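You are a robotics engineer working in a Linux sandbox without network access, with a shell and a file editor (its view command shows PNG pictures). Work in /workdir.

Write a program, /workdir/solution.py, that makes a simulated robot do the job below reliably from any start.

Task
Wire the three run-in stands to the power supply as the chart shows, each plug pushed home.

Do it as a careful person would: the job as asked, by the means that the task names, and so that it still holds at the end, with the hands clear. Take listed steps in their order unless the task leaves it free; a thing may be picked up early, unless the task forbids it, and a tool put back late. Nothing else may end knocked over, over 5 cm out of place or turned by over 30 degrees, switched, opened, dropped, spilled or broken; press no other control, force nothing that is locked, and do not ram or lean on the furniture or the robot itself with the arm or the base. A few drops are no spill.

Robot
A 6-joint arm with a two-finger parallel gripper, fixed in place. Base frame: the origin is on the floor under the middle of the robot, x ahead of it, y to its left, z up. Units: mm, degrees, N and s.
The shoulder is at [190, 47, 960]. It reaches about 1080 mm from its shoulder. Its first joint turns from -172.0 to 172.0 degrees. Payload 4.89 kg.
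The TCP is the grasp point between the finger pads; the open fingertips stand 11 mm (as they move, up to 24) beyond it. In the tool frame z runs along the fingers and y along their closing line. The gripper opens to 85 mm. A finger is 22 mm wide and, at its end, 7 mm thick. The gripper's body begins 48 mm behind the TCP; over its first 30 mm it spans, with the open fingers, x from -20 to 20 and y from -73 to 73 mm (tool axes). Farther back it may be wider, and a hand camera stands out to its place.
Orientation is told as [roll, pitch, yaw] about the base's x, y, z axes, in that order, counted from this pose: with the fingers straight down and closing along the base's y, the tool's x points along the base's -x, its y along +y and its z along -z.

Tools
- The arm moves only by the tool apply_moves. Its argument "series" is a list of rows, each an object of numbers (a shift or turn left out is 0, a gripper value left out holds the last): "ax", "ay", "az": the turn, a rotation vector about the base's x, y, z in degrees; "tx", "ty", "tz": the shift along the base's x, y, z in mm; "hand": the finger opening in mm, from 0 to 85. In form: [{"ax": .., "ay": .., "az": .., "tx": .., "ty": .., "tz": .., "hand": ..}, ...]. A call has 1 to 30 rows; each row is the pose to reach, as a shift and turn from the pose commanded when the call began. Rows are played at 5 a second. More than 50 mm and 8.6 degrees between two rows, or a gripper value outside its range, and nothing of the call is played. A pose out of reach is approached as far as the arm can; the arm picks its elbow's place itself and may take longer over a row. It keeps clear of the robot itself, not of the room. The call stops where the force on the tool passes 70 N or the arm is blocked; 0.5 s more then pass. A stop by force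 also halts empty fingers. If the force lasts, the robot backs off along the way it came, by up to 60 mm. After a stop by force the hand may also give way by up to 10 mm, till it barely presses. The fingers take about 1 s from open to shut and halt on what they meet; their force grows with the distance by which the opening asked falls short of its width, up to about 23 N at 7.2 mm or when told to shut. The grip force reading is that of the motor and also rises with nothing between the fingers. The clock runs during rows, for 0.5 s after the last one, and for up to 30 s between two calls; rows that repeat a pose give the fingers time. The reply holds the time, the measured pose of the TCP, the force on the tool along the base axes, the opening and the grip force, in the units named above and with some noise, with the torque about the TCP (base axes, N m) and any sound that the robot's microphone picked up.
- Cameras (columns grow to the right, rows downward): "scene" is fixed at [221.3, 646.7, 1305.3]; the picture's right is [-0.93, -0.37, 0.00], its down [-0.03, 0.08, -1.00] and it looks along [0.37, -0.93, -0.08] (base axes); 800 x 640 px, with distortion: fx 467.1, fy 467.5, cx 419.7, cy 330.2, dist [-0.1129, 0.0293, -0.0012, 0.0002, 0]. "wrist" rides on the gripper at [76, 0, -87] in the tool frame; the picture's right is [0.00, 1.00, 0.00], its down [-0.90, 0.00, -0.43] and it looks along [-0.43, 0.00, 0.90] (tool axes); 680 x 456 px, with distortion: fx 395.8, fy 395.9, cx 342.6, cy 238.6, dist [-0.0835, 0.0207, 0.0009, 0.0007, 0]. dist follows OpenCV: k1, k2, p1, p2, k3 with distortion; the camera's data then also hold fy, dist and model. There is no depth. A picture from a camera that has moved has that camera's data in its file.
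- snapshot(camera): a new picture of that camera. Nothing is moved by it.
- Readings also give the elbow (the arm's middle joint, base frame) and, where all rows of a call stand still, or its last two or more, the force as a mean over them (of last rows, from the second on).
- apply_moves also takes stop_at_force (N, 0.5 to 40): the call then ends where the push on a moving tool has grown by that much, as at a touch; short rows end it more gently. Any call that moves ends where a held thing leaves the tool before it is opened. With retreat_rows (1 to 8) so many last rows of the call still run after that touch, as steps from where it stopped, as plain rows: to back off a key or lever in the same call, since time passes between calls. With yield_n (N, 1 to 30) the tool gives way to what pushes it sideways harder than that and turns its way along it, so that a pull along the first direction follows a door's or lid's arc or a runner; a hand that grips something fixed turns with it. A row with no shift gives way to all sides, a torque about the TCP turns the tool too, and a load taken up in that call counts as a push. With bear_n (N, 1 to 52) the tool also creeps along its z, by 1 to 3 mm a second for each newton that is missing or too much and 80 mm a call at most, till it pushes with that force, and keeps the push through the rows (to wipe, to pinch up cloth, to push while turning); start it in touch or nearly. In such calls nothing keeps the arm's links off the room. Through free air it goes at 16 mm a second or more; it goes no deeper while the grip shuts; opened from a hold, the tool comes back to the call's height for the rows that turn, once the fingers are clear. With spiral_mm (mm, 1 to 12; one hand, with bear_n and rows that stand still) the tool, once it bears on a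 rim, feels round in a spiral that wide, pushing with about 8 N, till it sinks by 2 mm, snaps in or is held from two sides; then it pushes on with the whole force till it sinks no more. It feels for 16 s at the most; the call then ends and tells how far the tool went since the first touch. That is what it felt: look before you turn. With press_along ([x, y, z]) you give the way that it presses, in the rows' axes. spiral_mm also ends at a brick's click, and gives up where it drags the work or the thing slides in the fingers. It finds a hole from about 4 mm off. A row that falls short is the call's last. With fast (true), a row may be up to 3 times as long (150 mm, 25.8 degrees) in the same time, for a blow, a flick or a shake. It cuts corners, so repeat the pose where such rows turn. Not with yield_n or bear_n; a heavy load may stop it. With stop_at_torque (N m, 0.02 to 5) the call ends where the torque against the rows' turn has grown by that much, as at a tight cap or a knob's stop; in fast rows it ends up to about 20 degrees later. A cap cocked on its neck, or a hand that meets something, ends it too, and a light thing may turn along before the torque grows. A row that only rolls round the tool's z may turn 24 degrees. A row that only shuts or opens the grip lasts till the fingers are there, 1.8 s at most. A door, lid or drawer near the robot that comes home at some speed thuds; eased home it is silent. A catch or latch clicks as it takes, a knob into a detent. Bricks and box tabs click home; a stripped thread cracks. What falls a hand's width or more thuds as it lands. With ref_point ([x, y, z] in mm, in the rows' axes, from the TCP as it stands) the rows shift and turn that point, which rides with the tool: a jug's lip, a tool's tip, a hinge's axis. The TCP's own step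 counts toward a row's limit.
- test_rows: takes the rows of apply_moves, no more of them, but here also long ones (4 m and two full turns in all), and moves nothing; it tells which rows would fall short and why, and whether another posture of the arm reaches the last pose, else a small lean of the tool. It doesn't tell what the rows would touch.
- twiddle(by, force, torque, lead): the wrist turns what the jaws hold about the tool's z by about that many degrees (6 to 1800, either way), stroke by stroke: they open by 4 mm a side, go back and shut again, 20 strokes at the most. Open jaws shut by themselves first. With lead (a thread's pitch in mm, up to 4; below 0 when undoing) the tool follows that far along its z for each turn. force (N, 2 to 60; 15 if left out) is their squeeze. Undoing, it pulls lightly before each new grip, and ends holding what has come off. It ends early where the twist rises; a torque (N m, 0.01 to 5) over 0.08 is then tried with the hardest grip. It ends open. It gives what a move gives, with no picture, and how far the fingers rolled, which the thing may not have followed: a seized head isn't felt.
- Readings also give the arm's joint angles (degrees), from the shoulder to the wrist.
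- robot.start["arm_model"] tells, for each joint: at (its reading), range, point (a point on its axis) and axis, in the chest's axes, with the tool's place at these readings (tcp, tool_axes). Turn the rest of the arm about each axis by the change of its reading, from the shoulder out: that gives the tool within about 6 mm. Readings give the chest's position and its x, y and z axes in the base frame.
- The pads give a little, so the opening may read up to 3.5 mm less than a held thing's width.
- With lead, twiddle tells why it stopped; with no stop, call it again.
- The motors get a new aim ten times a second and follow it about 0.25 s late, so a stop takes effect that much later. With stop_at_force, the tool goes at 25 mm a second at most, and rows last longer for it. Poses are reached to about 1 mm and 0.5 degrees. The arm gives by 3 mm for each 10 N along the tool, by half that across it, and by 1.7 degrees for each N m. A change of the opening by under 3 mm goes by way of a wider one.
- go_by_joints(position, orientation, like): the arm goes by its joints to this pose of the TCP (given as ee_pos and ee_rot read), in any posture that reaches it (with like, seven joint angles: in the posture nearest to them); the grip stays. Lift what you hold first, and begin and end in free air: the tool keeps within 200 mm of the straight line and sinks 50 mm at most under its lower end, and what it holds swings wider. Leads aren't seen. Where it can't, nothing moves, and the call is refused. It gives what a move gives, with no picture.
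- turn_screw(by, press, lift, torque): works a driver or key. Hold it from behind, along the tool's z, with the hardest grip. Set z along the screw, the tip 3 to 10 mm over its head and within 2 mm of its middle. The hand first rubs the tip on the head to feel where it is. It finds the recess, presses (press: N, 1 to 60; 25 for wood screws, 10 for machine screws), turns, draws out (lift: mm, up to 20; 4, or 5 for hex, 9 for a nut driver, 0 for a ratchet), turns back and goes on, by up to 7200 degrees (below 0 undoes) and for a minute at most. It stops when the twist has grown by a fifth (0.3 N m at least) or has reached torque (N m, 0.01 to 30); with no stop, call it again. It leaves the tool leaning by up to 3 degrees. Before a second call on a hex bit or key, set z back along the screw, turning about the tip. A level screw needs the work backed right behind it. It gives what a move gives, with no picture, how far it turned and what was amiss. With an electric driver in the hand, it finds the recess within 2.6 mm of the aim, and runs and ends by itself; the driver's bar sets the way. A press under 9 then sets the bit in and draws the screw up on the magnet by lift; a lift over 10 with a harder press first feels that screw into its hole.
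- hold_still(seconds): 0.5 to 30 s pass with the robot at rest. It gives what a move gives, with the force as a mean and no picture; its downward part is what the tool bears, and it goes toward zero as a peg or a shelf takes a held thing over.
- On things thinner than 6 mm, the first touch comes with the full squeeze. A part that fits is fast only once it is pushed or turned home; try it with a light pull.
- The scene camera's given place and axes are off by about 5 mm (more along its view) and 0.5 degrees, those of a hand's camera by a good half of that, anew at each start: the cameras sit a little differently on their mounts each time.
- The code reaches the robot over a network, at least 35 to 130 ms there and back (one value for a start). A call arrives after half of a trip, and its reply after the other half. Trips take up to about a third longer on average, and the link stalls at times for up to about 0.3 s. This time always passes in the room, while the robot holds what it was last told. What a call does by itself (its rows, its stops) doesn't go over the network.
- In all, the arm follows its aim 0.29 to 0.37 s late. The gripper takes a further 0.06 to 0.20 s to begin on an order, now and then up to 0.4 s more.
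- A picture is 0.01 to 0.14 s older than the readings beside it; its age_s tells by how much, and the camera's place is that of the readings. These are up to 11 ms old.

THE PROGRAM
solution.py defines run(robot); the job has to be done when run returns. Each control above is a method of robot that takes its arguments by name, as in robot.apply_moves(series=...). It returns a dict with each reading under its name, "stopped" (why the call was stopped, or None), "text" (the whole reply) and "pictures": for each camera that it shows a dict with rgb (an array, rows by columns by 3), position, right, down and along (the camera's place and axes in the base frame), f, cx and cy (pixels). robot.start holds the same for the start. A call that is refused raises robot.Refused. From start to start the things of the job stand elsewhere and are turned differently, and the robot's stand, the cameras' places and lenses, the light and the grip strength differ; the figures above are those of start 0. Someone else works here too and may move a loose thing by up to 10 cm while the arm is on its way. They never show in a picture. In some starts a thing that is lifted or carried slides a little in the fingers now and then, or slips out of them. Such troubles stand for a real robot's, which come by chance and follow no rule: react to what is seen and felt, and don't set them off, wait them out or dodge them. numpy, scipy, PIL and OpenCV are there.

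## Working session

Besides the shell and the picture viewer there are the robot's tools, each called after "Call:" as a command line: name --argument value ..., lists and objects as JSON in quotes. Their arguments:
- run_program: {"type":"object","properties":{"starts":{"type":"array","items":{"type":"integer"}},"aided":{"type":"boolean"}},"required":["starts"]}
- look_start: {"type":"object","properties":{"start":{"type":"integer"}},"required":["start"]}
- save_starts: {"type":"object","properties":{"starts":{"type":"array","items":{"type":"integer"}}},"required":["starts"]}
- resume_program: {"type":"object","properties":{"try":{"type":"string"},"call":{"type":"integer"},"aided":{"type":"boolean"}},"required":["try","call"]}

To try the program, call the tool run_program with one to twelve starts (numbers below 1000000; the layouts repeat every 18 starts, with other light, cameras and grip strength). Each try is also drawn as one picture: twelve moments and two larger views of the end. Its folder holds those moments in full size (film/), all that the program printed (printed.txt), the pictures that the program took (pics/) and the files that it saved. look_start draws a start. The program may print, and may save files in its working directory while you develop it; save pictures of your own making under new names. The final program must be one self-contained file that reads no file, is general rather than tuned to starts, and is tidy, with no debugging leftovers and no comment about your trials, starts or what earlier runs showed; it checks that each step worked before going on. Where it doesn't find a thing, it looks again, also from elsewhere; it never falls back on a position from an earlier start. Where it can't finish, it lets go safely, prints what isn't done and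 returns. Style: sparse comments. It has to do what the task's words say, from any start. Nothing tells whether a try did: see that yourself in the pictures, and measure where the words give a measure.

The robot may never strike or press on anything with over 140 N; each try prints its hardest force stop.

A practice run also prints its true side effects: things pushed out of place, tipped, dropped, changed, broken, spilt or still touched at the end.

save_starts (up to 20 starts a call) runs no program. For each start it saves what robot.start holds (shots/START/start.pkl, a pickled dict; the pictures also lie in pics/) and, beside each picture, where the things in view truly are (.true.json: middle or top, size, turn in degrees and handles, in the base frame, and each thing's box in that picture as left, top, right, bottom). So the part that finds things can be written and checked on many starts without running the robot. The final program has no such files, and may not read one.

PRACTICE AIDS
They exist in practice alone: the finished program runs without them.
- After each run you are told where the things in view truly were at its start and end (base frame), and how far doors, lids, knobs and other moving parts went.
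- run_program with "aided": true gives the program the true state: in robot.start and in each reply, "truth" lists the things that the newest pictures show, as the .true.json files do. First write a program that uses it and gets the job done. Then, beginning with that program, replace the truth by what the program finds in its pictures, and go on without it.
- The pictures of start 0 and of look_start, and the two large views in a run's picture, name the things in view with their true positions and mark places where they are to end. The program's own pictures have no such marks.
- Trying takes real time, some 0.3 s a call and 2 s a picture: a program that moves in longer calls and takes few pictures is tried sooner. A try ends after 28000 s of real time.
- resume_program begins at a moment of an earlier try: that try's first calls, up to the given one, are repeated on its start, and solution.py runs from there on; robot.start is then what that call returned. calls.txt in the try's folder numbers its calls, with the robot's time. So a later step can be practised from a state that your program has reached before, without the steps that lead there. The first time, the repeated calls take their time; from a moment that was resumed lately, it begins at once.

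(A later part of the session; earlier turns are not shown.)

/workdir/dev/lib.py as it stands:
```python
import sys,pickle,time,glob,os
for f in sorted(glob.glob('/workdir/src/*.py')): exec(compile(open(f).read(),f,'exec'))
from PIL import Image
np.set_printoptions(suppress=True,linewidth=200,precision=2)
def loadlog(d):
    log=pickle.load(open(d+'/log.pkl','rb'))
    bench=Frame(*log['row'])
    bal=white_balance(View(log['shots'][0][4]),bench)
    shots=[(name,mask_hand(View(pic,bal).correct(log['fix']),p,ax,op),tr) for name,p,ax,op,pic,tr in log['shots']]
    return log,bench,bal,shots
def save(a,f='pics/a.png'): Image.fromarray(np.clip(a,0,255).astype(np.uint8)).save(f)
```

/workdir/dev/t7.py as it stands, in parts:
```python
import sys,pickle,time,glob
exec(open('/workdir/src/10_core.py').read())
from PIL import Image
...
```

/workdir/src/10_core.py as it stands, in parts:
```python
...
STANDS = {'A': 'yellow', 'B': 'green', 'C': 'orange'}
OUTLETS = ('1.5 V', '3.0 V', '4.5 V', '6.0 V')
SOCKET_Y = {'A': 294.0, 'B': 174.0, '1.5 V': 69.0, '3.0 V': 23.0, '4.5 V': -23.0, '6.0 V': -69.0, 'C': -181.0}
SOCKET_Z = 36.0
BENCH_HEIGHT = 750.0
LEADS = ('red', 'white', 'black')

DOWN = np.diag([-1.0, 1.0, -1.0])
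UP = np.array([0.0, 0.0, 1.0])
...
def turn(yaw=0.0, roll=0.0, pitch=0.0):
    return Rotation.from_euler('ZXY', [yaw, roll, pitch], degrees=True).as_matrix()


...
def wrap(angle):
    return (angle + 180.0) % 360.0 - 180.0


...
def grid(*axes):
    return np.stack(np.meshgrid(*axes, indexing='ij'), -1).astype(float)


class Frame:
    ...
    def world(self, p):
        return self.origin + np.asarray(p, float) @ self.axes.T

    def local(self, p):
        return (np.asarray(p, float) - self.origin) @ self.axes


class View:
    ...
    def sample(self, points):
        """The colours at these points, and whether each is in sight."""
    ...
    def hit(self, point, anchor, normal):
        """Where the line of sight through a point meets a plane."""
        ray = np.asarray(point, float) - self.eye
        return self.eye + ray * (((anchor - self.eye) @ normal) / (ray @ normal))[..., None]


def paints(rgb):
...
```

View /workdir/pics/a.png

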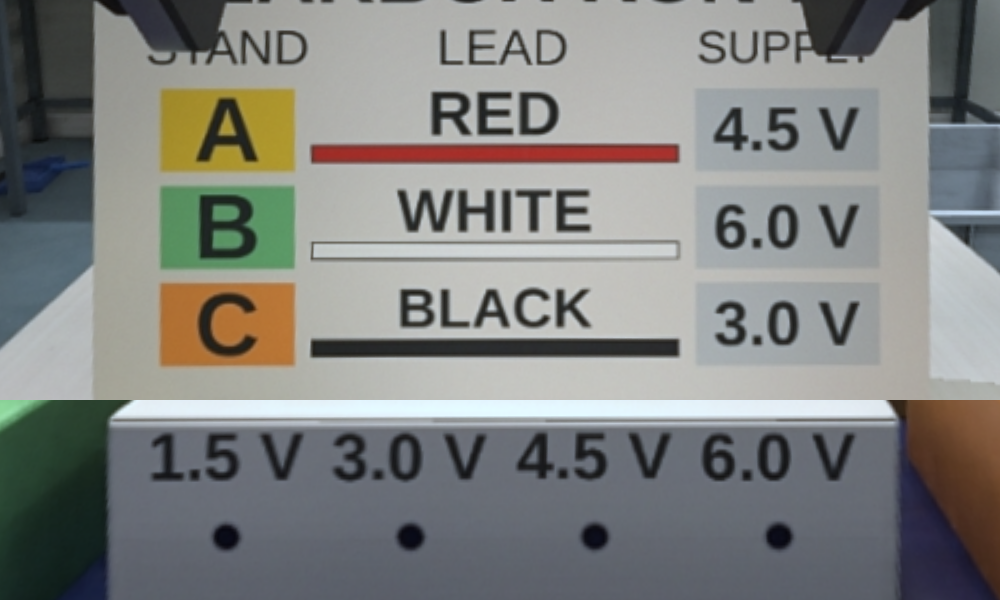

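```bash
cd /workdir && cat > src/12_chart.py <<'EOF'


def read_labels(view, bench, sockets):
    """The figures printed over the supply's outlets, as small pictures."""
    patch = grid([0], np.arange(20.5, -5.5, -0.4), np.arange(27.5, 13, -0.4))[0] @ bench.axes.T
    return [view.sample(sockets[name] + patch)[0].mean(-1) for name in OUTLETS]


def find_chart(view, bench):
    """The middles of the chart's three coloured fields, top to bottom."""
    wall = grid([155], np.arange(-250, 450, 2), np.arange(50, 290, 2))[0]
    wall[..., 0] += CHART_LEAN * wall[..., 2]
    wall = bench.world(wall)
    rgb, seen = view.sample(wall)
    fields = []
    for paint in STANDS.values():
        blobs, count = ndimage.label(ndimage.binary_fill_holes(paints(rgb)[paint] & seen))
        sizes = np.bincount(blobs.ravel())
        fields.append([wall[blobs == k].mean(0) for k in range(1, count + 1) if 300 < sizes[k] < 1500])
    for a, b, c in itertools.product(*fields):
        if np.linalg.norm((a + c) / 2 - b) < 8 and 65 < a[2] - c[2] < 140 and np.linalg.norm((a - c)[:2]) < 45:
            return [view.hit(p, bench.world([0, 0, z]), UP) for p, z in zip((a, b, c), CHART_ROWS)]
    return None


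def read_chart(view, bench, labels):
    """Which lead each socket takes; None if the chart can't be read for sure."""
    fields = find_chart(view, bench)
    if fields is None:
        return None

    def print_at(row, yaw, right, up):
        spots = grid([0], -np.asarray(right), up)[0] + [0, 0, CHART_ROWS[row] - CHART_ROWS[1]]
        spots[..., 0] = CHART_LEAN * spots[..., 2]
        return view.sample(np.mean(fields, 0) + spots @ turn(yaw).T)[0]

    def likeness(yaw):
        cells = [print_at(row, yaw, np.arange(226, 306, 0.75), np.arange(24, -24, -0.75)) for row in range(3)]
        return np.array([[cv2.matchTemplate(cell.mean(-1), label, cv2.TM_CCOEFF_NORMED).max() for label in labels]
                         for cell in cells])

    yaw = max(bench.yaw + np.arange(-36, 37, 1.5), key=lambda yaw: likeness(yaw).max(1).sum())
    wiring = {}
    for row, (stand, match) in enumerate(zip(STANDS, likeness(yaw))):
        second, first = np.sort(match)[-2:]
        bar = np.median(print_at(row, yaw, np.arange(55, 130, 5), [-13, -12, -11]), (0, 1))
        paper = np.median(print_at(row, yaw, np.arange(45, 75, 5), [4, 8, 12]), (0, 1))
        shade = bar / paper
        lead = 'red' if shade[0] > 1.6 * shade[1] and shade[0] > 0.5 else 'white' if shade.mean() > 0.7 else 'black'
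        if first < 0.75 or first - second < 0.03:
            return None
        wiring[stand] = wiring[OUTLETS[match.argmax()]] = lead
    return wiring if sorted(wiring.values()) == sorted(2 * LEADS) else None
EOF
python - <<'EOF'
import re
s=open('/workdir/src/10_core.py').read()
s=s.replace("SOCKET_Y = {'A': 294.0, 'B': 174.0, '1.5 V': 69.0, '3.0 V': 23.0, '4.5 V': -23.0, '6.0 V': -69.0, 'C': -181.0}","SOCKET_Y = {'A': 295.0, 'B': 175.0, '1.5 V': 69.0, '3.0 V': 23.0, '4.5 V': -23.0, '6.0 V': -69.0, 'C': -180.0}")
s=s.replace("LEADS = (","CHART_ROWS = (205.0, 156.5, 107.5)\nCHART_LEAN = 0.17\nLEADS = (")
open('/workdir/src/10_core.py','w').write(s)
EOF
cat > dev/t10.py <<'EOF'
from lib import *
import json
src=open('/workdir/src/12_chart.py').read().replace("        if first <","        print('   ',round(yaw-bench.yaw,1),match,shade)\n        if first <")
exec(src)
for d in sorted(glob.glob('data/s*')):
    log,bench,bal,shots=loadlog(d)
    t=time.time()
    lab=read_labels(shots[3][1],bench,log['sockets'])
    print(d,bench.local(find_chart(shots[2][1],bench)).round().ravel(), {k:bench.local(v).round(1).tolist() for k,v in log['sockets'].items() if k in 'ABC'})
    print(read_chart(shots[2][1],bench,lab),time.time()-t)
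EOF
PYTHONPATH=$PYTHONPATH:dev python dev/t10.py
```

```text
data/s0 [193. 185. 205. 183. 184. 156. 176. 185. 108.] {'A': [-0.1, 294.2, 36.9], 'B': [0.1, 174.6, 36.4], 'C': [-0.1, -180.4, 35.8]}
    0.0 [0.7  0.6  0.98 0.64] [0.92 0.27 0.25]
    0.0 [0.56 0.85 0.63 0.97] [1.12 1.14 1.17]
    0.0 [0.66 0.98 0.6  0.82] [0.21 0.23 0.25]
{'A': 'red', '4.5 V': 'red', 'B': 'white', '6.0 V': 'white', 'C': 'black', '3.0 V': 'black'} 0.3915083408355713
data/s1 [190. 186. 205. 183. 186. 156. 174. 186. 108.] {'A': [-0.1, 294.4, 36.1], 'B': [0.0, 174.5, 35.9], 'C': [-0.2, -180.0, 36.2]}
    0.0 [0.7  0.6  0.97 0.63] [0.91 0.26 0.23]
    0.0 [0.58 0.84 0.64 0.95] [1.11 1.13 1.16]
    0.0 [0.66 0.97 0.59 0.83] [0.2  0.22 0.24]
{'A': 'red', '4.5 V': 'red', 'B': 'white', '6.0 V': 'white', 'C': 'black', '3.0 V': 'black'} 0.39423131942749023
data/s11 [190. 187. 205. 183. 186. 156. 174. 187. 108.] {'A': [0.1, 294.9, 35.7], 'B': [-0.1, 174.7, 36.0], 'C': [-0.0, -180.4, 36.2]}
    0.0 [0.69 0.61 0.98 0.65] [0.9  0.26 0.24]
    0.0 [0.57 0.85 0.64 0.98] [1.12 1.14 1.17]
    0.0 [0.66 0.98 0.61 0.84] [0.2  0.22 0.24]
{'A': 'red', '4.5 V': 'red', 'B': 'white', '6.0 V': 'white', 'C': 'black', '3.0 V': 'black'} 0.39012765884399414
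data/s13 [190. 186. 205. 183. 186. 156. 174. 186. 108.] {'A': [-0.0, 294.6, 35.6], 'B': [-0.2, 174.5, 35.9], 'C': [-0.4, -179.8, 36.7]}
    0.0 [0.66 0.6  0.97 0.63] [0.92 0.26 0.24]
    0.0 [0.57 0.85 0.62 0.97] [1.12 1.14 1.16]
    0.0 [0.65 0.97 0.59 0.83] [0.22 0.23 0.24]
{'A': 'red', '4.5 V': 'red', 'B': 'white', '6.0 V': 'white', 'C': 'black', '3.0 V': 'black'} 0.38956260681152344
data/s14 [190. 187. 205. 183. 187. 156. 176. 189. 108.] {'A': [0.3, 295.3, 35.3], 'B': [-0.4, 174.5, 36.1], 'C': [-0.0, -180.2, 36.4]}
    0.0 [0.71 0.64 0.95 0.67] [0.91 0.26 0.24]
    0.0 [0.59 0.84 0.67 0.97] [1.12 1.13 1.15]
    0.0 [0.69 0.96 0.63 0.84] [0.2  0.21 0.23]
{'A': 'red', '4.5 V': 'red', 'B': 'white', '6.0 V': 'white', 'C': 'black', '3.0 V': 'black'} 0.38802123069763184
data/s16 [190. 186. 205. 182. 186. 156. 172. 186. 108.] {'A': [0.0, 294.8, 35.8], 'B': [-0.0, 174.6, 35.9], 'C': [-0.0, -180.2, 36.2]}
    0.0 [0.71 0.62 0.96 0.66] [0.91 0.25 0.23]
    0.0 [0.58 0.84 0.65 0.96] [1.1  1.12 1.14]
    0.0 [0.68 0.97 0.61 0.83] [0.18 0.2  0.22]
{'A': 'red', '4.5 V': 'red', 'B': 'white', '6.0 V': 'white', 'C': 'black', '3.0 V': 'black'} 0.3937954902648926
data/s4 [190. 187. 205. 183. 186. 156. 174. 187. 108.] {'A': [0.0, 294.7, 35.8], 'B': [-0.1, 174.5, 36.0], 'C': [-0.1, -180.1, 36.1]}
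    0.0 [0.66 0.59 0.96 0.62] [0.93 0.26 0.23]
    0.0 [0.57 0.85 0.6  0.97] [1.11 1.13 1.16]
    0.0 [0.65 0.97 0.57 0.84] [0.2  0.22 0.24]
{'A': 'red', '4.5 V': 'red', 'B': 'white', '6.0 V': 'white', 'C': 'black', '3.0 V': 'black'} 0.39751338958740234
data/s6 [190. 186. 205. 183. 186. 156. 176. 187. 108.] {'A': [-0.2, 294.4, 36.6], 'B': [0.2, 174.8, 36.3], 'C': [0.1, -180.6, 35.5]}
    0.0 [0.73 0.63 0.97 0.66] [0.9  0.26 0.24]
    0.0 [0.59 0.84 0.67 0.96] [1.11 1.13 1.15]
    0.0 [0.67 0.95 0.63 0.83] [0.19 0.22 0.23]
{'A': 'red', '4.5 V': 'red', 'B': 'white', '6.0 V': 'white', 'C': 'black', '3.0 V': 'black'} 0.39151978492736816
data/s7 [190. 187. 205. 183. 187. 156. 174. 187. 108.] {'A': [0.1, 294.9, 35.6], 'B': [-0.1, 174.5, 35.8], 'C': [-0.1, -180.1, 36.2]}
    0.0 [0.69 0.6  0.95 0.63] [0.92 0.27 0.24]
    0.0 [0.57 0.85 0.63 0.96] [1.11 1.13 1.15]
    0.0 [0.65 0.96 0.6  0.84] [0.21 0.23 0.24]
{'A': 'red', '4.5 V': 'red', 'B': 'white', '6.0 V': 'white', 'C': 'black', '3.0 V': 'black'} 0.38191723823547363
```

```bash
cd /workdir && cat > dev/t11.py <<'EOF'
from lib import *
rows=[]
for d in sorted(glob.glob('data/s*')):
    log,bench,bal,shots=loadlog(d)
    row=[];row2=[]
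    for name,v,tr in shots:
        if isinstance(name,str) or 'black' not in name[1]: continue
        _,n,c,yaw=name
        F=Frame(c,yaw+bench.yaw)
        P=F.world(grid(np.arange(-60,60,.5),np.arange(-70,70,.5),[0])[:,:,0].transpose(1,0,2)[...,[1,0,2]]).transpose(1,0,2)
        rgb,seen=v.sample(P); L=np.log(rgb+6)
        def hp(f): return f-cv2.medianBlur(np.uint8(np.clip(f*40,0,255)),81)/40
        e=np.clip((-hp(L[...,2]-.6*L[...,:2].mean(-1))-.05)/.25,0,1)
        e2=np.clip((-hp(1+L[...,2]-L[...,:2].mean(-1)))/.4,0,1)
        cut=np.s_[80:160,60:200]
        row+= [rgb[cut]*1.4,np.repeat(e[cut][...,None],3,-1)*255,np.repeat(e2[cut][...,None],3,-1)*255]
    rows.append(np.hstack(row))
w=max(r.shape[1] for r in rows)
save(np.vstack([np.pad(r,((0,2),(0,w-r.shape[1]),(0,0))) for r in rows]))
EOF
PYTHONPATH=$PYTHONPATH:dev python dev/t11.py
```

```text
(no output)
```

View /workdir/pics/a.png

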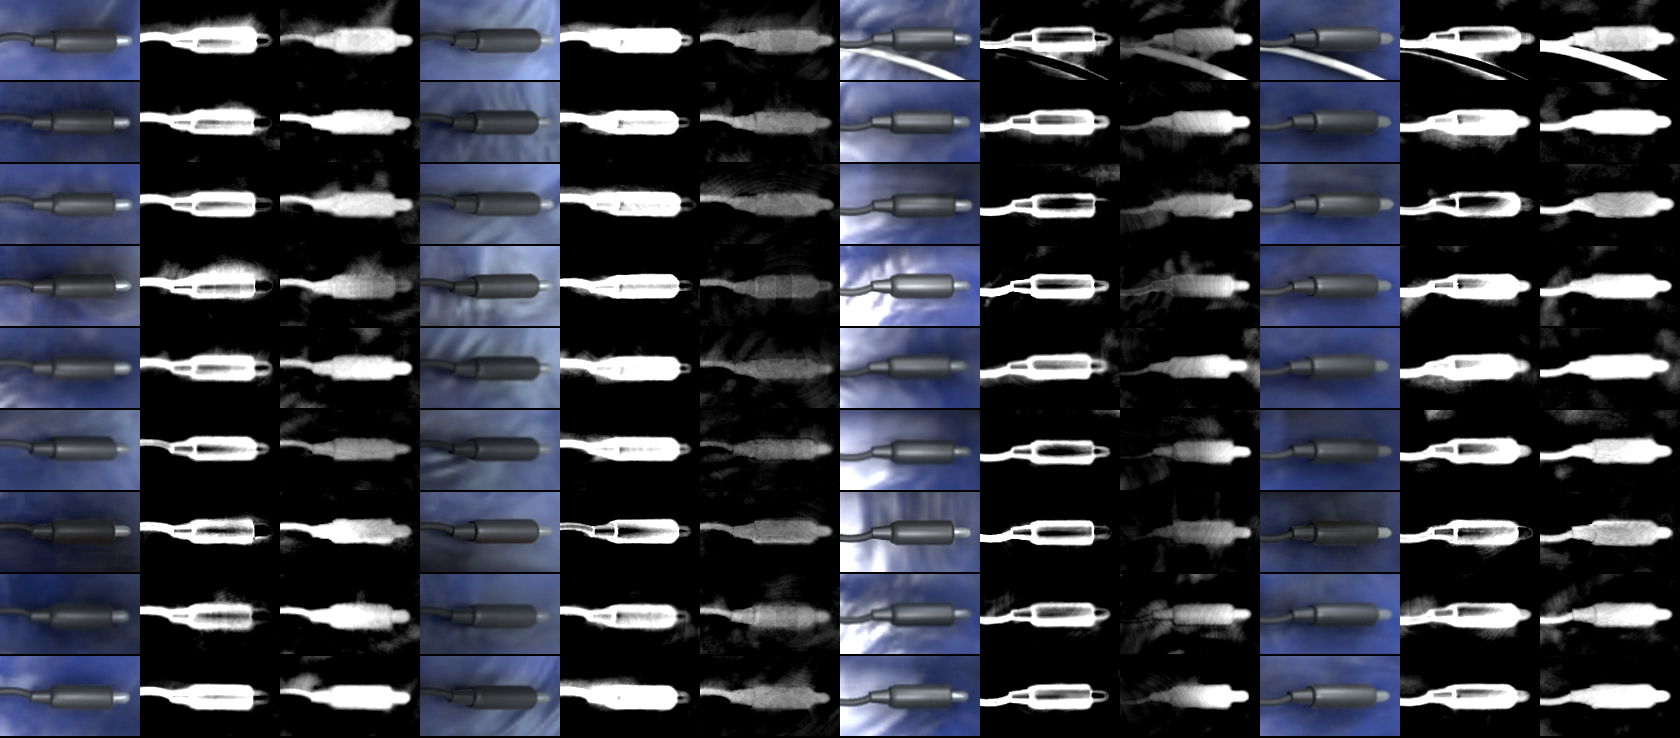

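```bash
cd /workdir && python - <<'EOF'
s=open('/workdir/src/10_core.py').read()
s=s.replace("CHART_ROWS =","TABLE = (-297.0, -312.0), (0.0, 400.0)\nCHART_ROWS =")
s=s.replace("LEADS = ('red', 'white', 'black')\n","LEADS = ('red', 'white', 'black')\nPLUG_RADIUS = 6.3\n")
open('/workdir/src/10_core.py','w').write(s)
EOF
cat > src/17_plan.py <<'EOF'


def zone(along, across):
    return grid(along, across).reshape(-1, 2)


class Plan:
    """How surely each lead lies at each millimetre of the table before the boxes."""

    def __init__(self, views, bench):
        self.corner = np.array(TABLE[0]) - 30
        self.spots = grid(*(np.arange(low, high) for low, high in zip(self.corner, np.add(TABLE[1], [0, 30]))))
        floor = bench.world(np.insert(self.spots, 2, PLUG_RADIUS, -1))
        marks, weights = zip(*(self.evidence(*view.sample(floor)) for view in views))
        self.seen = sum(weights) > 0
        self.marks = dict(zip(LEADS, sum(m * w for m, w in zip(marks, weights)) / (sum(weights) + 1e-30)))
        self.clutter = np.max([*self.marks.values()], 0)

    @staticmethod
    def evidence(rgb, seen):
        def ground(light):
            light = np.where(seen, light, np.median(light[seen]) if seen.any() else 0)
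            return cv2.medianBlur(np.uint8(np.clip(light * 40, 0, 255)), 41) / np.float32(40)

        def ramp(value, low, high):
            return np.clip((value - low) / (high - low), 0, 1)

        light = np.log(rgb + 6)
        pale, blue = light.min(-1), light[..., 2] - 0.6 * light[..., :2].mean(-1)
        glare = ground(pale)
        red = ramp((rgb[..., 0] - rgb[..., 1:].max(-1)) / (rgb.sum(-1) + 20), 0.04, 0.16)
        white = ramp(pale - glare, 0.25, 0.75) * (1 - red)
        black = ramp(ground(blue) - blue, 0.07, 0.27) * (1 - cv2.dilate(red, np.ones((5, 5))))
        return np.array([red, white, black]), seen * np.exp(-3 * (glare - 4))

    def read(self, image, poses, points):
        """An image's values at points fixed to each pose (x, y, yaw)."""
        poses = np.reshape(poses, (-1, 3))
        spin = np.exp(1j * np.radians(poses[:, 2:]))
        at = (poses[:, :1] - self.corner[0]) + 1j * (poses[:, 1:2] - self.corner[1]) + spin * (points @ [1, 1j])
        return cv2.remap(np.float32(image), np.float32(at.imag), np.float32(at.real), cv2.INTER_LINEAR)

    def plug_score(self, lead, poses):
        own = self.marks[lead]
        body = np.arange(-13.5, 17, 2.7)

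        def mean(points):
            return self.read(own, poses, points).mean(1)

        left, right = mean(zone(body, [3.3, 5])), mean(zone(body, [-3.3, -5]))
        tail = self.read(cv2.dilate(own, np.ones((3, 3))), poses, zone([-20, -24, -28, -32], [0])).mean(1)
        return (0.5 * np.minimum(left, right) + 0.25 * (left + right) - 0.6 * mean(zone(body, [-9.5, -8, 8, 9.5]))
                - 0.2 * mean(zone([19.5, 21, 24], [-5, 5])) - 0.3 * mean(zone([29, 32], [-3, 0, 3]))
                - 0.2 * mean(zone([-19, -22, -26], [-6.5, 6.5])) - 0.3 * (1 - tail))

    def refine(self, lead, pose):
        for step in (2.0, 1.0, 1.0, 0.5, 0.25):
            poses = pose + step * grid(*[np.arange(-2, 3)] * 3).reshape(-1, 3) * [1, 1, 2]
            scores = self.plug_score(lead, poses)
            pose = poses[scores.argmax()]
        return scores.max(), pose

    def plugs(self, lead):
        """The likely plugs of a lead as (score, pose), the best first."""
        bulk = cv2.GaussianBlur(self.marks[lead], (0, 0), 5)
        bulk *= np.all((self.spots > np.array(TABLE[0]) - 10) & (self.spots < np.add(TABLE[1], [-4, 10])), -1)
        peaks = np.argwhere((bulk == ndimage.maximum_filter(bulk, 15)) & (bulk > 0.2))
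        around = grid(np.arange(-9, 10, 3), np.arange(-9, 10, 3), np.arange(-180, 180, 12)).reshape(-1, 3)
        found = []
        for i, j in sorted(peaks, key=lambda at: -bulk[tuple(at)])[:14]:
            poses = around + [*self.spots[i, j], 0]
            found.append(self.refine(lead, poses[self.plug_score(lead, poses).argmax()]))
        kept = []
        for score, pose in sorted(found, key=lambda plug: -plug[0]):
            if score > 0.1 and all(np.linalg.norm(pose[:2] - other[:2]) > 14 for _, other in kept):
                kept.append((score, pose))
        return kept
EOF
cat > dev/t12.py <<'EOF'
from lib import *
err={}
for d in sorted(glob.glob('data/s*')):
    log,bench,bal,shots=loadlog(d)
    t=time.time()
    plan=Plan([v for n,v,_ in shots if n=='t'],bench)
    tr=[(n[1].split()[0],bench.local(n[2]),n[3]) for n,v,_ in shots if not isinstance(n,str) and n[0]=='c']
    out=[]
    for lead in LEADS:
        s=lead+':'
        for sc,p in plan.plugs(lead)[:4]:
            m=[(np.linalg.norm(q[:2]-p[:2]),q,y) for l,q,y in tr if l==lead]; m.sort(key=lambda a:a[0])
            if m[0][0]<8:
                e=(p[:2]-m[0][1][:2])@turn(p[2])[:2,:2]; err.setdefault(('t',lead),[]).append([*e,wrap(p[2]-m[0][2]),sc])
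                s+=' %.2f'%sc
            else: s+=' [%.2f @%d,%d]'%(sc,*p[:2])
        out.append(s)
    print(d,' | '.join(out),round(time.time()-t,1))
    for n,v,_ in shots:
        if isinstance(n,str): continue
        lead=n[1].split()[0]; q=bench.local(n[2])
        plan=Plan([v],bench)
        f=[(sc,p) for sc,p in plan.plugs(lead)]
        g=[(sc,p) for sc,p in f if np.linalg.norm(p[:2]-q[:2])<8]
        bad=[(round(float(sc),2),p.round()) for sc,p in f if min(np.linalg.norm(p[:2]-r[:2]) for l,r,y in tr if l==lead)>8 and sc>.3]
        if bad: print('   false',n[0],lead,bad)
        if not g: print('   miss',n); continue
        sc,p=g[0]
        if sc<.6: print('   weak',n[0],lead,q.round(),round(sc,2))
        err.setdefault((n[0],lead),[]).append([*((p[:2]-q[:2])@turn(p[2])[:2,:2]),wrap(p[2]-n[3]),sc])
for k,e in sorted(err.items()):
    e=np.array(e); print(k,len(e),'med',np.median(e,0),'min',e.min(0),'max',e.max(0))
EOF
PYTHONPATH=$PYTHONPATH:dev python dev/t12.py
```

```text
data/s0 red: 0.99 0.99 [0.29 @-232,202] [0.26 @-204,-202] | white: 0.97 0.95 [0.22 @-156,150] [0.20 @-147,310] | black: 0.85 [0.50 @-33,-319] 0.47 [0.31 @-193,-327] 0.3
   false c black [(0.56, array([ -37., -317., -170.])), (0.35, array([ -20., -316.,    7.]))]
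   false d black [(0.79, array([ -48., -312., -180.])), (0.59, array([ -27., -313.,   -7.])), (0.34, array([-130., -129.,   72.])), (0.32, array([-152., -166., -135.]))]
   false d white [(0.31, array([ -31., -315.,  -71.]))]
   false d black [(0.67, array([-300.,  264.,  106.])), (0.5, array([-120.,  188.,  -76.])), (0.36, array([-299.,  370.,   99.]))]
data/s1 red: 0.98 0.98 [0.28 @-235,192] [0.25 @-268,-211] | white: 0.97 0.94 [0.31 @-128,183] [0.24 @-140,17] | black: 0.86 0.77 [0.41 @-123,201] [0.40 @-35,-323] 0.3
   weak d white [-136. -264.    7.] 0.51
   false c black [(0.39, array([-303.,  -92., -104.])), (0.35, array([ -12., -317.,   56.]))]
   false d black [(0.46, array([-299.,  274.,   97.])), (0.42, array([-139.,  282.,  -68.]))]
data/s11 red: 0.98 0.98 [0.31 @-232,177] [0.28 @-219,-31] | white: 0.97 0.95 [0.29 @-64,-127] [0.27 @-109,118] | black: 0.82 0.64 [0.42 @-31,-320] [0.37 @-110,-322] 0.3
   false d black [(0.65, array([ -18., -313.,   -2.]))]
   false c white [(0.67, array([-306., -325., -100.])), (0.54, array([-303., -301.,   82.])), (0.34, array([ -64., -130.,  106.]))]
data/s13 red: 0.99 0.98 [0.24 @-252,64] [0.20 @-210,150] | white: 0.99 0.93 [0.31 @-39,-204] [0.20 @-114,140] | black: 0.80 0.76 [0.50 @-26,-318] [0.40 @-106,70] 0.3
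   false c black [(0.68, array([-301., -165., -104.])), (0.36, array([ -12., -313.,   53.]))]
   false d black [(0.35, array([ -66., -102.,  -46.])), (0.31, array([ -57., -113.,  -59.])), (0.31, array([-81., -83., 132.]))]
   false d white [(0.34, array([-298.,  286.,  -90.]))]
   false c black [(0.7, array([-300.,  250.,   98.]))]
   false d black [(0.43, array([-266.,  405.,  160.])), (0.36, array([-297.,  309.,   99.])), (0.32, array([-98., 302., -94.]))]
data/s14 red: 0.99 0.98 [0.25 @-234,127] [0.23 @-269,2] | white: 0.96 0.92 [0.32 @-36,-150] [0.31 @-14,184] | black: 0.82 0.79 [0.45 @-31,-323] [0.33 @-116,-325] 0.3
   false c black [(0.41, array([-302., -241.,   74.]))]
   false d black [(0.37, array([ -27., -319., -158.])), (0.31, array([ -93., -204.,  -97.]))]
   false c white [(0.5, array([-298., -286., -104.])), (0.34, array([ -37., -154.,   96.]))]
   false c black [(0.32, array([-178.,  189.,  -78.]))]
   false d black [(0.45, array([-163.,  163.,  -56.])), (0.32, array([-299.,  126.,  -90.])), (0.31, array([-46., 402.,  32.]))]
data/s16 red: 0.99 0.99 [0.27 @-263,-212] [0.25 @-238,128] | white: 0.96 0.90 [0.23 @-202,-188] [0.17 @-177,-134] | black: 0.77 0.75 [0.46 @-31,-319] [0.33 @-186,-328] 0.3
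   false c white [(0.33, array([ -60., -313.,   66.]))]
   false c black [(0.39, array([ -22., -322.,   66.]))]
   false d black [(0.31, array([ -50., -148.,   68.]))]
   false c black [(0.79, array([-303.,  360.,  105.]))]
   false d black [(0.71, array([-303.,  370.,  -55.])), (0.31, array([-231.,  401.,    2.]))]
data/s4 red: 0.99 0.98 [0.28 @-224,-113] [0.24 @-227,89] | white: 0.93 0.87 [0.28 @-304,100] [0.27 @-283,410] | black: 0.69 0.50 [0.48 @-32,-320] [0.33 @-116,-324] 0.3
   false d white [(0.31, array([ -9., 233.,  72.]))]
   false c black [(0.34, array([-248.,  405.,  170.]))]
   false d black [(0.57, array([-277.,  405.,  -49.])), (0.4, array([-183.,  402.,    4.]))]
data/s6 red: 0.99 0.99 [0.31 @-240,312] [0.28 @-255,105] | white: 0.97 0.93 [0.33 @-93,85] [0.33 @-41,242] | black: 0.70 0.70 [0.46 @-30,-322] [0.32 @-106,-319] 0.3
   false d white [(0.43, array([ -50., -318.,  -44.])), (0.36, array([-100., -310.,   95.]))]
   false c black [(0.65, array([-301., -135., -104.]))]
   false c black [(0.5, array([-303.,  230.,  -74.])), (0.4, array([-256.,  406.,  176.]))]
   false d black [(0.6, array([-208.,  402.,  172.])), (0.54, array([-298.,  339.,   98.])), (0.38, array([-105.,  263.,  111.]))]
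data/s7 red: 0.98 0.98 [0.32 @-129,243] [0.30 @-136,119] | white: 0.88 0.63 [0.24 @-233,-220] [0.20 @-182,17] | black: 0.96 0.84 [0.48 @-27,-317] [0.39 @-110,-323] 0.3
   false d black [(0.48, array([ -29., -314., -181.])), (0.31, array([-236., -242.,   92.])), (0.3, array([-297., -170.,   97.]))]
   false c black [(0.66, array([-301.,  289.,   98.])), (0.4, array([-273.,  408.,   -6.]))]
   false d black [(0.37, array([-74., 159., -74.]))]
('c', 'black') 18 med [-0.66 -0.22 -0.3   0.91] min [-2.15 -1.22 -2.08  0.66] max [0.5  0.83 1.43 0.98]
('c', 'red') 18 med [-0.4   0.06 -0.08  0.99] min [-1.57 -0.63 -2.42  0.97] max [0.11 1.37 2.07 0.99]
('c', 'white') 18 med [-0.15  0.07 -0.49  0.96] min [-1.2  -1.49 -5.07  0.65] max [3.16 1.08 7.93 1.  ]
('d', 'black') 18 med [ 0.2  -0.1  -0.06  0.94] min [-1.51 -1.01 -3.08  0.69] max [0.74 0.96 3.43 0.99]
('d', 'red') 18 med [-0.28  0.06 -0.07  1.  ] min [-1.31 -0.67 -2.54  0.99] max [0.69 0.92 1.96 1.  ]
('d', 'white') 18 med [0.74 0.23 0.03 0.96] min [-1.39 -1.2  -3.57  0.51] max [4.46 1.24 9.43 1.  ]
('t', 'black') 18 med [-0.25 -0.07  0.26  0.77] min [-2.54 -1.75 -3.09  0.47] max [2.53 1.25 3.5  0.96]
('t', 'red') 18 med [-0.72  0.09  0.33  0.98] min [-1.85 -0.97 -2.07  0.98] max [0.56 1.47 2.43 0.99]
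('t', 'white') 18 med [-0.1   0.01  0.74  0.94] min [-2.56 -2.09 -4.57  0.63] max [1.26 1.99 8.43 0.99]
```

```bash
cd /workdir && cat > dev/t13.py <<'EOF'
from lib import *
rows=[]
for d in sorted(glob.glob('data/s*')):
    log,bench,bal,shots=loadlog(d)
    vs=[v for n,v,_ in shots if n=='t']
    plans=[Plan([v],bench) for v in vs]+[Plan(vs,bench)]
    row=[]
    for name,v,tr in shots:
        if isinstance(name,str) or 'black' not in name[1] or name[0]!='c': continue
        q=bench.local(name[2]); i,j=np.int32(q[:2]-plans[0].corner)
        cut=np.s_[max(i-18,0):max(i-18,0)+36,j-40:j+40]
        for v,p in zip(vs+[None],plans):
            if v is not None:
                rgb,seen=v.sample(bench.world(np.insert(p.spots,2,6.3,-1))); 
                if not seen[i,j]: continue
                row.append(rgb[cut]*1.4)
            row.append(np.stack([p.marks[l] for l in LEADS],-1)[cut][...,[0,1,2]]*255+p.marks['black'][cut][...,None]*np.array([100,100,0]))
    h=36
    rows.append(np.hstack([np.pad(r,((0,h-r.shape[0]),(0,1),(0,0))) for r in row]))
w=max(r.shape[1] for r in rows)
save(cv2.resize(np.vstack([np.pad(r,((0,2),(0,w-r.shape[1]),(0,0))) for r in rows]).astype(np.float32),None,fx=2,fy=2))
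EOF
PYTHONPATH=$PYTHONPATH:dev python dev/t13.py
```

```text
(no output)
```

View /workdir/pics/a.png

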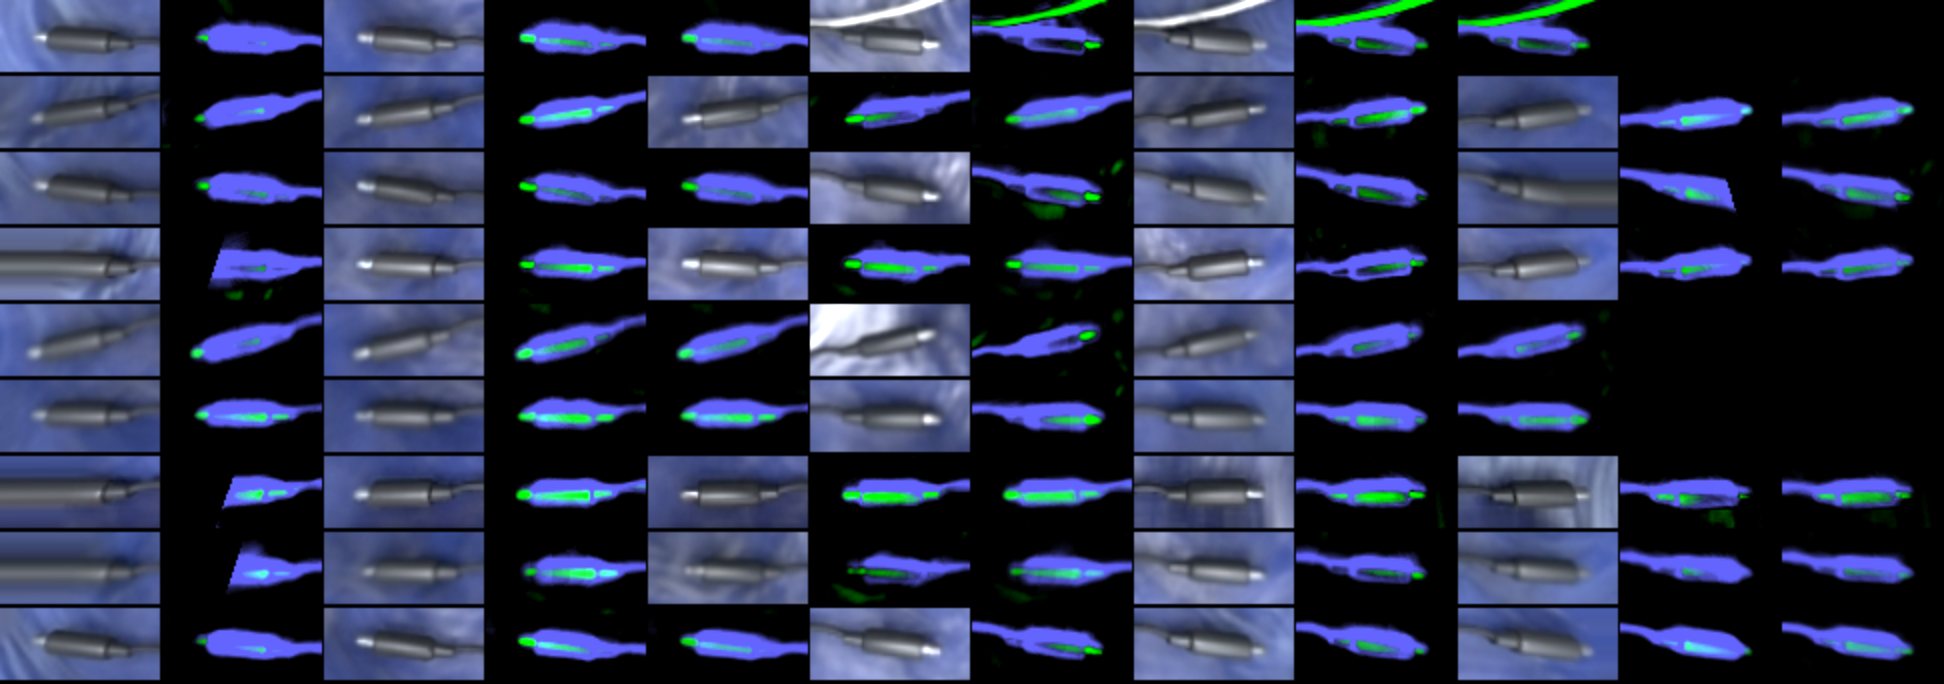

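```bash
cd /workdir && cat > dev/t14.py <<'EOF'
from lib import *
for d in sorted(glob.glob('data/s*')):
    log,bench,bal,shots=loadlog(d)
    rgb,seen=shots[0][1].sample(bench.world(grid(np.arange(80,108,2),np.arange(-80,80,2),[65])[:,:,0]))
    lid=np.median(rgb[seen])
    tr=[(n[1].split()[0],n[2],n[3]) for n,v,_ in shots if not isinstance(n,str) and n[0]=='c']
    r={'white':[],'black':[],'gr':[],'ch':[]}
    for n,v,_ in shots[8:]:
        rgb,seen=v.sample(bench.world(grid(np.arange(-290,-10,5),np.arange(-300,390,5),[0])[:,:,0]))
        r['gr'].append(np.median(rgb[seen].min(-1)))
        L=np.log(rgb[seen]+6); r['ch'].append(100*np.percentile(L[:,2]-L[:,:2].mean(-1),20))
        for l,c,y in tr:
            if l=='red': continue
            rgb,seen=v.sample(Frame(c,y+bench.yaw).world(grid(np.arange(-10,10),np.arange(-4,5),[0])[:,:,0]))
            if seen.all(): r[l].append(np.percentile(rgb.min(-1),90 if l=='black' else 25))
    print(d,round(lid),{k:np.percentile(x,[0,25,50,75,100]).round().astype(int).tolist() for k,x in r.items()})
EOF
PYTHONPATH=$PYTHONPATH:dev python dev/t14.py
```

```text
data/s0 188 {'white': [156, 166, 175, 191, 235], 'black': [60, 80, 95, 104, 116], 'gr': [44, 56, 58, 69, 77], 'ch': [21, 27, 34, 39, 45]}
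data/s1 177 {'white': [150, 188, 199, 208, 226], 'black': [52, 68, 77, 96, 101], 'gr': [46, 49, 54, 64, 69], 'ch': [16, 24, 31, 38, 47]}
data/s11 150 {'white': [163, 186, 195, 226, 245], 'black': [55, 79, 86, 97, 111], 'gr': [42, 48, 52, 62, 71], 'ch': [23, 27, 28, 37, 48]}
data/s13 230 {'white': [159, 209, 228, 229, 229], 'black': [51, 79, 116, 135, 155], 'gr': [45, 58, 68, 78, 87], 'ch': [21, 24, 27, 33, 50]}
data/s14 210 {'white': [148, 164, 182, 200, 224], 'black': [47, 74, 91, 100, 109], 'gr': [40, 48, 57, 67, 75], 'ch': [19, 27, 31, 34, 52]}
data/s16 196 {'white': [141, 187, 219, 230, 248], 'black': [50, 94, 101, 107, 124], 'gr': [42, 47, 50, 62, 69], 'ch': [22, 27, 32, 38, 53]}
data/s4 178 {'white': [152, 194, 210, 239, 248], 'black': [48, 91, 107, 112, 139], 'gr': [41, 55, 61, 72, 90], 'ch': [18, 26, 32, 37, 44]}
data/s6 201 {'white': [127, 192, 205, 214, 248], 'black': [50, 83, 98, 122, 151], 'gr': [37, 48, 53, 63, 97], 'ch': [14, 24, 31, 44, 50]}
data/s7 214 {'white': [146, 192, 207, 222, 246], 'black': [44, 99, 105, 109, 123], 'gr': [44, 52, 57, 68, 78], 'ch': [18, 25, 30, 40, 49]}
```

```bash
cd /workdir && python - <<'EOF'
s=open('/workdir/src/17_plan.py').read()
a=s.index("    def __init__"); b=s.index("    def read(")
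s=s[:a]+'''    def __init__(self, views, bench):
        self.corner = np.array(TABLE[0]) + 3
        self.spots = grid(*(np.arange(low, high - 3) for low, high in zip(self.corner, TABLE[1])))
        floor = bench.world(np.insert(self.spots, 2, PLUG_RADIUS, -1))
        marks, weights = zip(*(self.evidence(*view.sample(floor)) for view in views))
        self.seen = sum(weights) > 0
        self.marks = dict(zip(LEADS, sum(m * w for m, w in zip(marks, weights)) / (sum(weights) + 1e-30)))
        self.clutter = np.max([*self.marks.values()], 0)

    @staticmethod
    def evidence(rgb, seen):
        def usual(value):
            return np.median(value[seen]) if seen.any() else 0.0

        def ground(value, scale):
            levels = np.uint8(np.clip(np.where(seen, value, usual(value)) * scale, 0, 255))
            return cv2.medianBlur(levels, 41) / np.float32(scale)

        def ramp(value, low, high):
            return np.clip((value - low) / (high - low), 0, 1)

        def clear_of(mark):
            return 1 - cv2.dilate(mark, np.ones((5, 5)))

        light = np.log(rgb + 6)
        pale, warm = light.min(-1), light[..., :2].mean(-1)
        blue, tint = light[..., 2] - 0.6 * warm, light[..., 2] - warm
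        glare = ground(pale, 40)
        red = ramp((rgb[..., 0] - rgb[..., 1:].max(-1)) / (rgb.sum(-1) + 20), 0.04, 0.16)
        white = ramp(pale - glare, 0.15, 0.5) * ramp(pale - usual(pale), 0.55, 0.85) * (1 - red)
        dark = ramp(ground(blue, 80) - blue, 0.07, 0.27)
        grey = ramp(1 - tint / np.maximum(ground(tint, 200), 0.2), 0.5, 0.85) * (1 - white)
        black = np.maximum(dark, grey * (cv2.morphologyEx(dark, cv2.MORPH_CLOSE, np.ones((11, 11))) > 0.2))
        return np.array([red, white, black * clear_of(red)]), seen * np.exp(-2 * (glare - 4))

'''+s[b:]
s=s.replace("        bulk *= np.all((self.spots > np.array(TABLE[0]) - 10) & (self.spots < np.add(TABLE[1], [-4, 10])), -1)\n","")
s=s.replace("        def clear_of(mark):\n            return 1 - cv2.dilate(mark, np.ones((5, 5)))\n\n","").replace("black * clear_of(red)]), seen","black * (1 - cv2.dilate(red, np.ones((5, 5))))]), seen")
open('/workdir/src/17_plan.py','w').write(s)
EOF
PYTHONPATH=$PYTHONPATH:dev python dev/t12.py; PYTHONPATH=$PYTHONPATH:dev python dev/t13.py
```

```text
data/s0 red: 0.99 0.98 [0.29 @-232,202] [0.26 @-204,-202] | white: 0.90 0.82 [0.24 @-144,-90] [0.22 @-155,151] | black: 0.88 0.67 [0.35 @-129,-22] [0.32 @-128,-135] 0.4
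   false d black [(0.35, array([-152., -166., -136.])), (0.33, array([-130., -129.,   72.]))]
   false c white [(0.39, array([-159.,  -26., -181.]))]
   false d black [(0.53, array([-120.,  188.,  -76.]))]
data/s1 red: 0.98 0.97 [0.28 @-235,192] [0.25 @-268,-211] | white: 0.89 0.81 [0.26 @-137,23] [0.19 @-150,-38] | black: 0.90 0.89 [0.42 @-123,201] [0.37 @-123,215] 0.3
   false c white [(0.41, array([-102.,  126.,  -66.]))]
   false d black [(0.44, array([-139.,  282.,  -68.]))]
data/s11 red: 0.98 0.98 [0.30 @-232,177] [0.24 @-182,-225] | white: 0.88 0.87 [0.24 @-111,105] [0.20 @-128,262] | black: 0.90 0.82 [0.26 @-93,51] [0.24 @-112,-178] 0.3
   false c white [(0.34, array([ -61., -134.,  100.]))]
data/s13 red: 0.99 0.98 [0.31 @-213,262] [0.25 @-264,-140] | white: 0.87 0.85 [0.20 @-124,36] [0.19 @-120,-26] | black: 0.89 0.84 [0.41 @-106,69] [0.39 @-103,110] 0.3
   false d white [(0.63, array([ -22., -258.,  -73.]))]
   miss ('d', 'white plug', (675.0, -793.0, 754.0), -73.97514380665977)
   false d black [(0.37, array([-82., -83., 132.])), (0.36, array([ -64., -104.,  -48.])), (0.31, array([ -50., -126.,  -62.]))]
   false d black [(0.33, array([-98., 302., -94.]))]
data/s14 red: 0.98 0.98 [0.23 @-234,127] [0.22 @-268,4] | white: 0.87 0.82 [0.24 @-36,-153] [0.23 @-41,88] | black: 0.88 0.82 [0.20 @-39,-204] [0.16 @-153,49] 0.3
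   false d black [(0.31, array([ -93., -204.,  -97.]))]
   false c white [(0.33, array([ -38., -153.,   94.]))]
   false c black [(0.32, array([-180.,  192.,  -80.]))]
   false d black [(0.48, array([-164.,  164.,  -57.]))]
data/s16 red: 0.99 0.98 [0.28 @-263,-212] [0.24 @-238,128] | white: 0.91 0.84 [0.23 @-181,54] [0.20 @-200,-171] | black: 0.88 0.87 [0.28 @-68,52] [0.25 @-55,219] 0.3
   false c white [(0.5, array([-221., -126., -178.])), (0.33, array([-197., -188.,   72.]))]
   false d black [(0.32, array([ -50., -149.,   68.]))]
data/s4 red: 0.99 0.97 [0.28 @-224,-113] [0.23 @-227,88] | white: 0.73 0.71 [0.17 @-177,95] [0.17 @-174,-37] | black: 0.91 0.82 [0.29 @-32,264] [0.23 @-25,-141] 0.3
   false c white [(0.31, array([-198., -106.,   -4.]))]
   false d black [(0.32, array([ -16., -110.,   78.]))]
   false d white [(0.38, array([-18., 226.,  30.]))]
data/s6 red: 0.99 0.98 [0.30 @-240,312] [0.27 @-255,105] | white: 0.89 0.88 [0.31 @-93,84] [0.30 @-41,243] | black: 0.83 0.75 [0.25 @-65,-53] [0.24 @-110,117] 0.3
   false d black [(0.4, array([-104.,  259.,  107.]))]
data/s7 red: 0.98 0.98 [0.31 @-129,240] [0.30 @-136,119] | white: 0.83 0.54 [0.22 @-233,-221] [0.21 @-145,79] | black: 0.96 0.90 [0.24 @-82,197] [0.20 @-120,-15] 0.3
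   false d black [(0.41, array([-74., 162., -74.]))]
('c', 'black') 18 med [-0.39  0.   -0.28  0.93] min [-2.29 -1.22 -2.58  0.73] max [2.04 1.1  2.57 0.98]
('c', 'red') 18 med [-0.4   0.06 -0.08  0.99] min [-1.57 -0.63 -2.42  0.97] max [0.11 1.37 2.07 0.99]
('c', 'white') 18 med [-0.57  0.09 -0.25  0.92] min [-2.05 -1.34 -7.57  0.62] max [2.48 1.29 9.93 0.97]
('d', 'black') 18 med [-0.08 -0.1  -0.05  0.96] min [-1.31 -0.97 -3.08  0.8 ] max [0.95 0.96 3.43 0.99]
('d', 'red') 18 med [-0.28  0.06 -0.07  1.  ] min [-1.31 -0.67 -2.54  0.99] max [0.69 0.92 1.96 1.  ]
('d', 'white') 17 med [1.18 0.29 0.57 0.95] min [-0.39 -1.11 -3.57  0.69] max [2.94 1.36 9.43 0.99]
('t', 'black') 18 med [-0.34 -0.15 -0.22  0.88] min [-2.53 -2.24 -2.58  0.67] max [2.46 1.49 3.   0.96]
('t', 'red') 18 med [-0.72  0.09  0.33  0.98] min [-1.85 -0.87 -2.07  0.97] max [0.56 1.47 2.43 0.99]
('t', 'white') 18 med [-0.04 -0.05  1.04  0.86] min [-2.29 -2.54 -7.07  0.54] max [1.99 2.01 8.93 0.91]
```

```bash
cd /workdir && cat > dev/t15.py <<'EOF'
from lib import *
rows=[]
for d in sorted(glob.glob('data/s*')):
    log,bench,bal,shots=loadlog(d)
    row=[]
    for name,v,tr in shots:
        if isinstance(name,str) or 'white' not in name[1]: continue
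        p=Plan([v],bench)
        q=bench.local(name[2]); i,j=np.int32(q[:2]-p.corner)+60
        cut=np.s_[i-30:i+30,j-55:j+55]
        rgb,seen=v.sample(bench.world(np.insert(p.spots,2,6.3,-1)))
        pad=lambda a:np.pad(a,((60,60),(60,60),(0,0)))[cut]
        row+=[pad(rgb),pad(np.stack([p.marks[l] for l in LEADS],-1)*255)]
    rows.append(np.hstack(row))
save(cv2.resize(np.vstack(rows).astype(np.float32),None,fx=2,fy=2))
EOF
PYTHONPATH=$PYTHONPATH:dev python dev/t15.py
```

```text
(no output)
```

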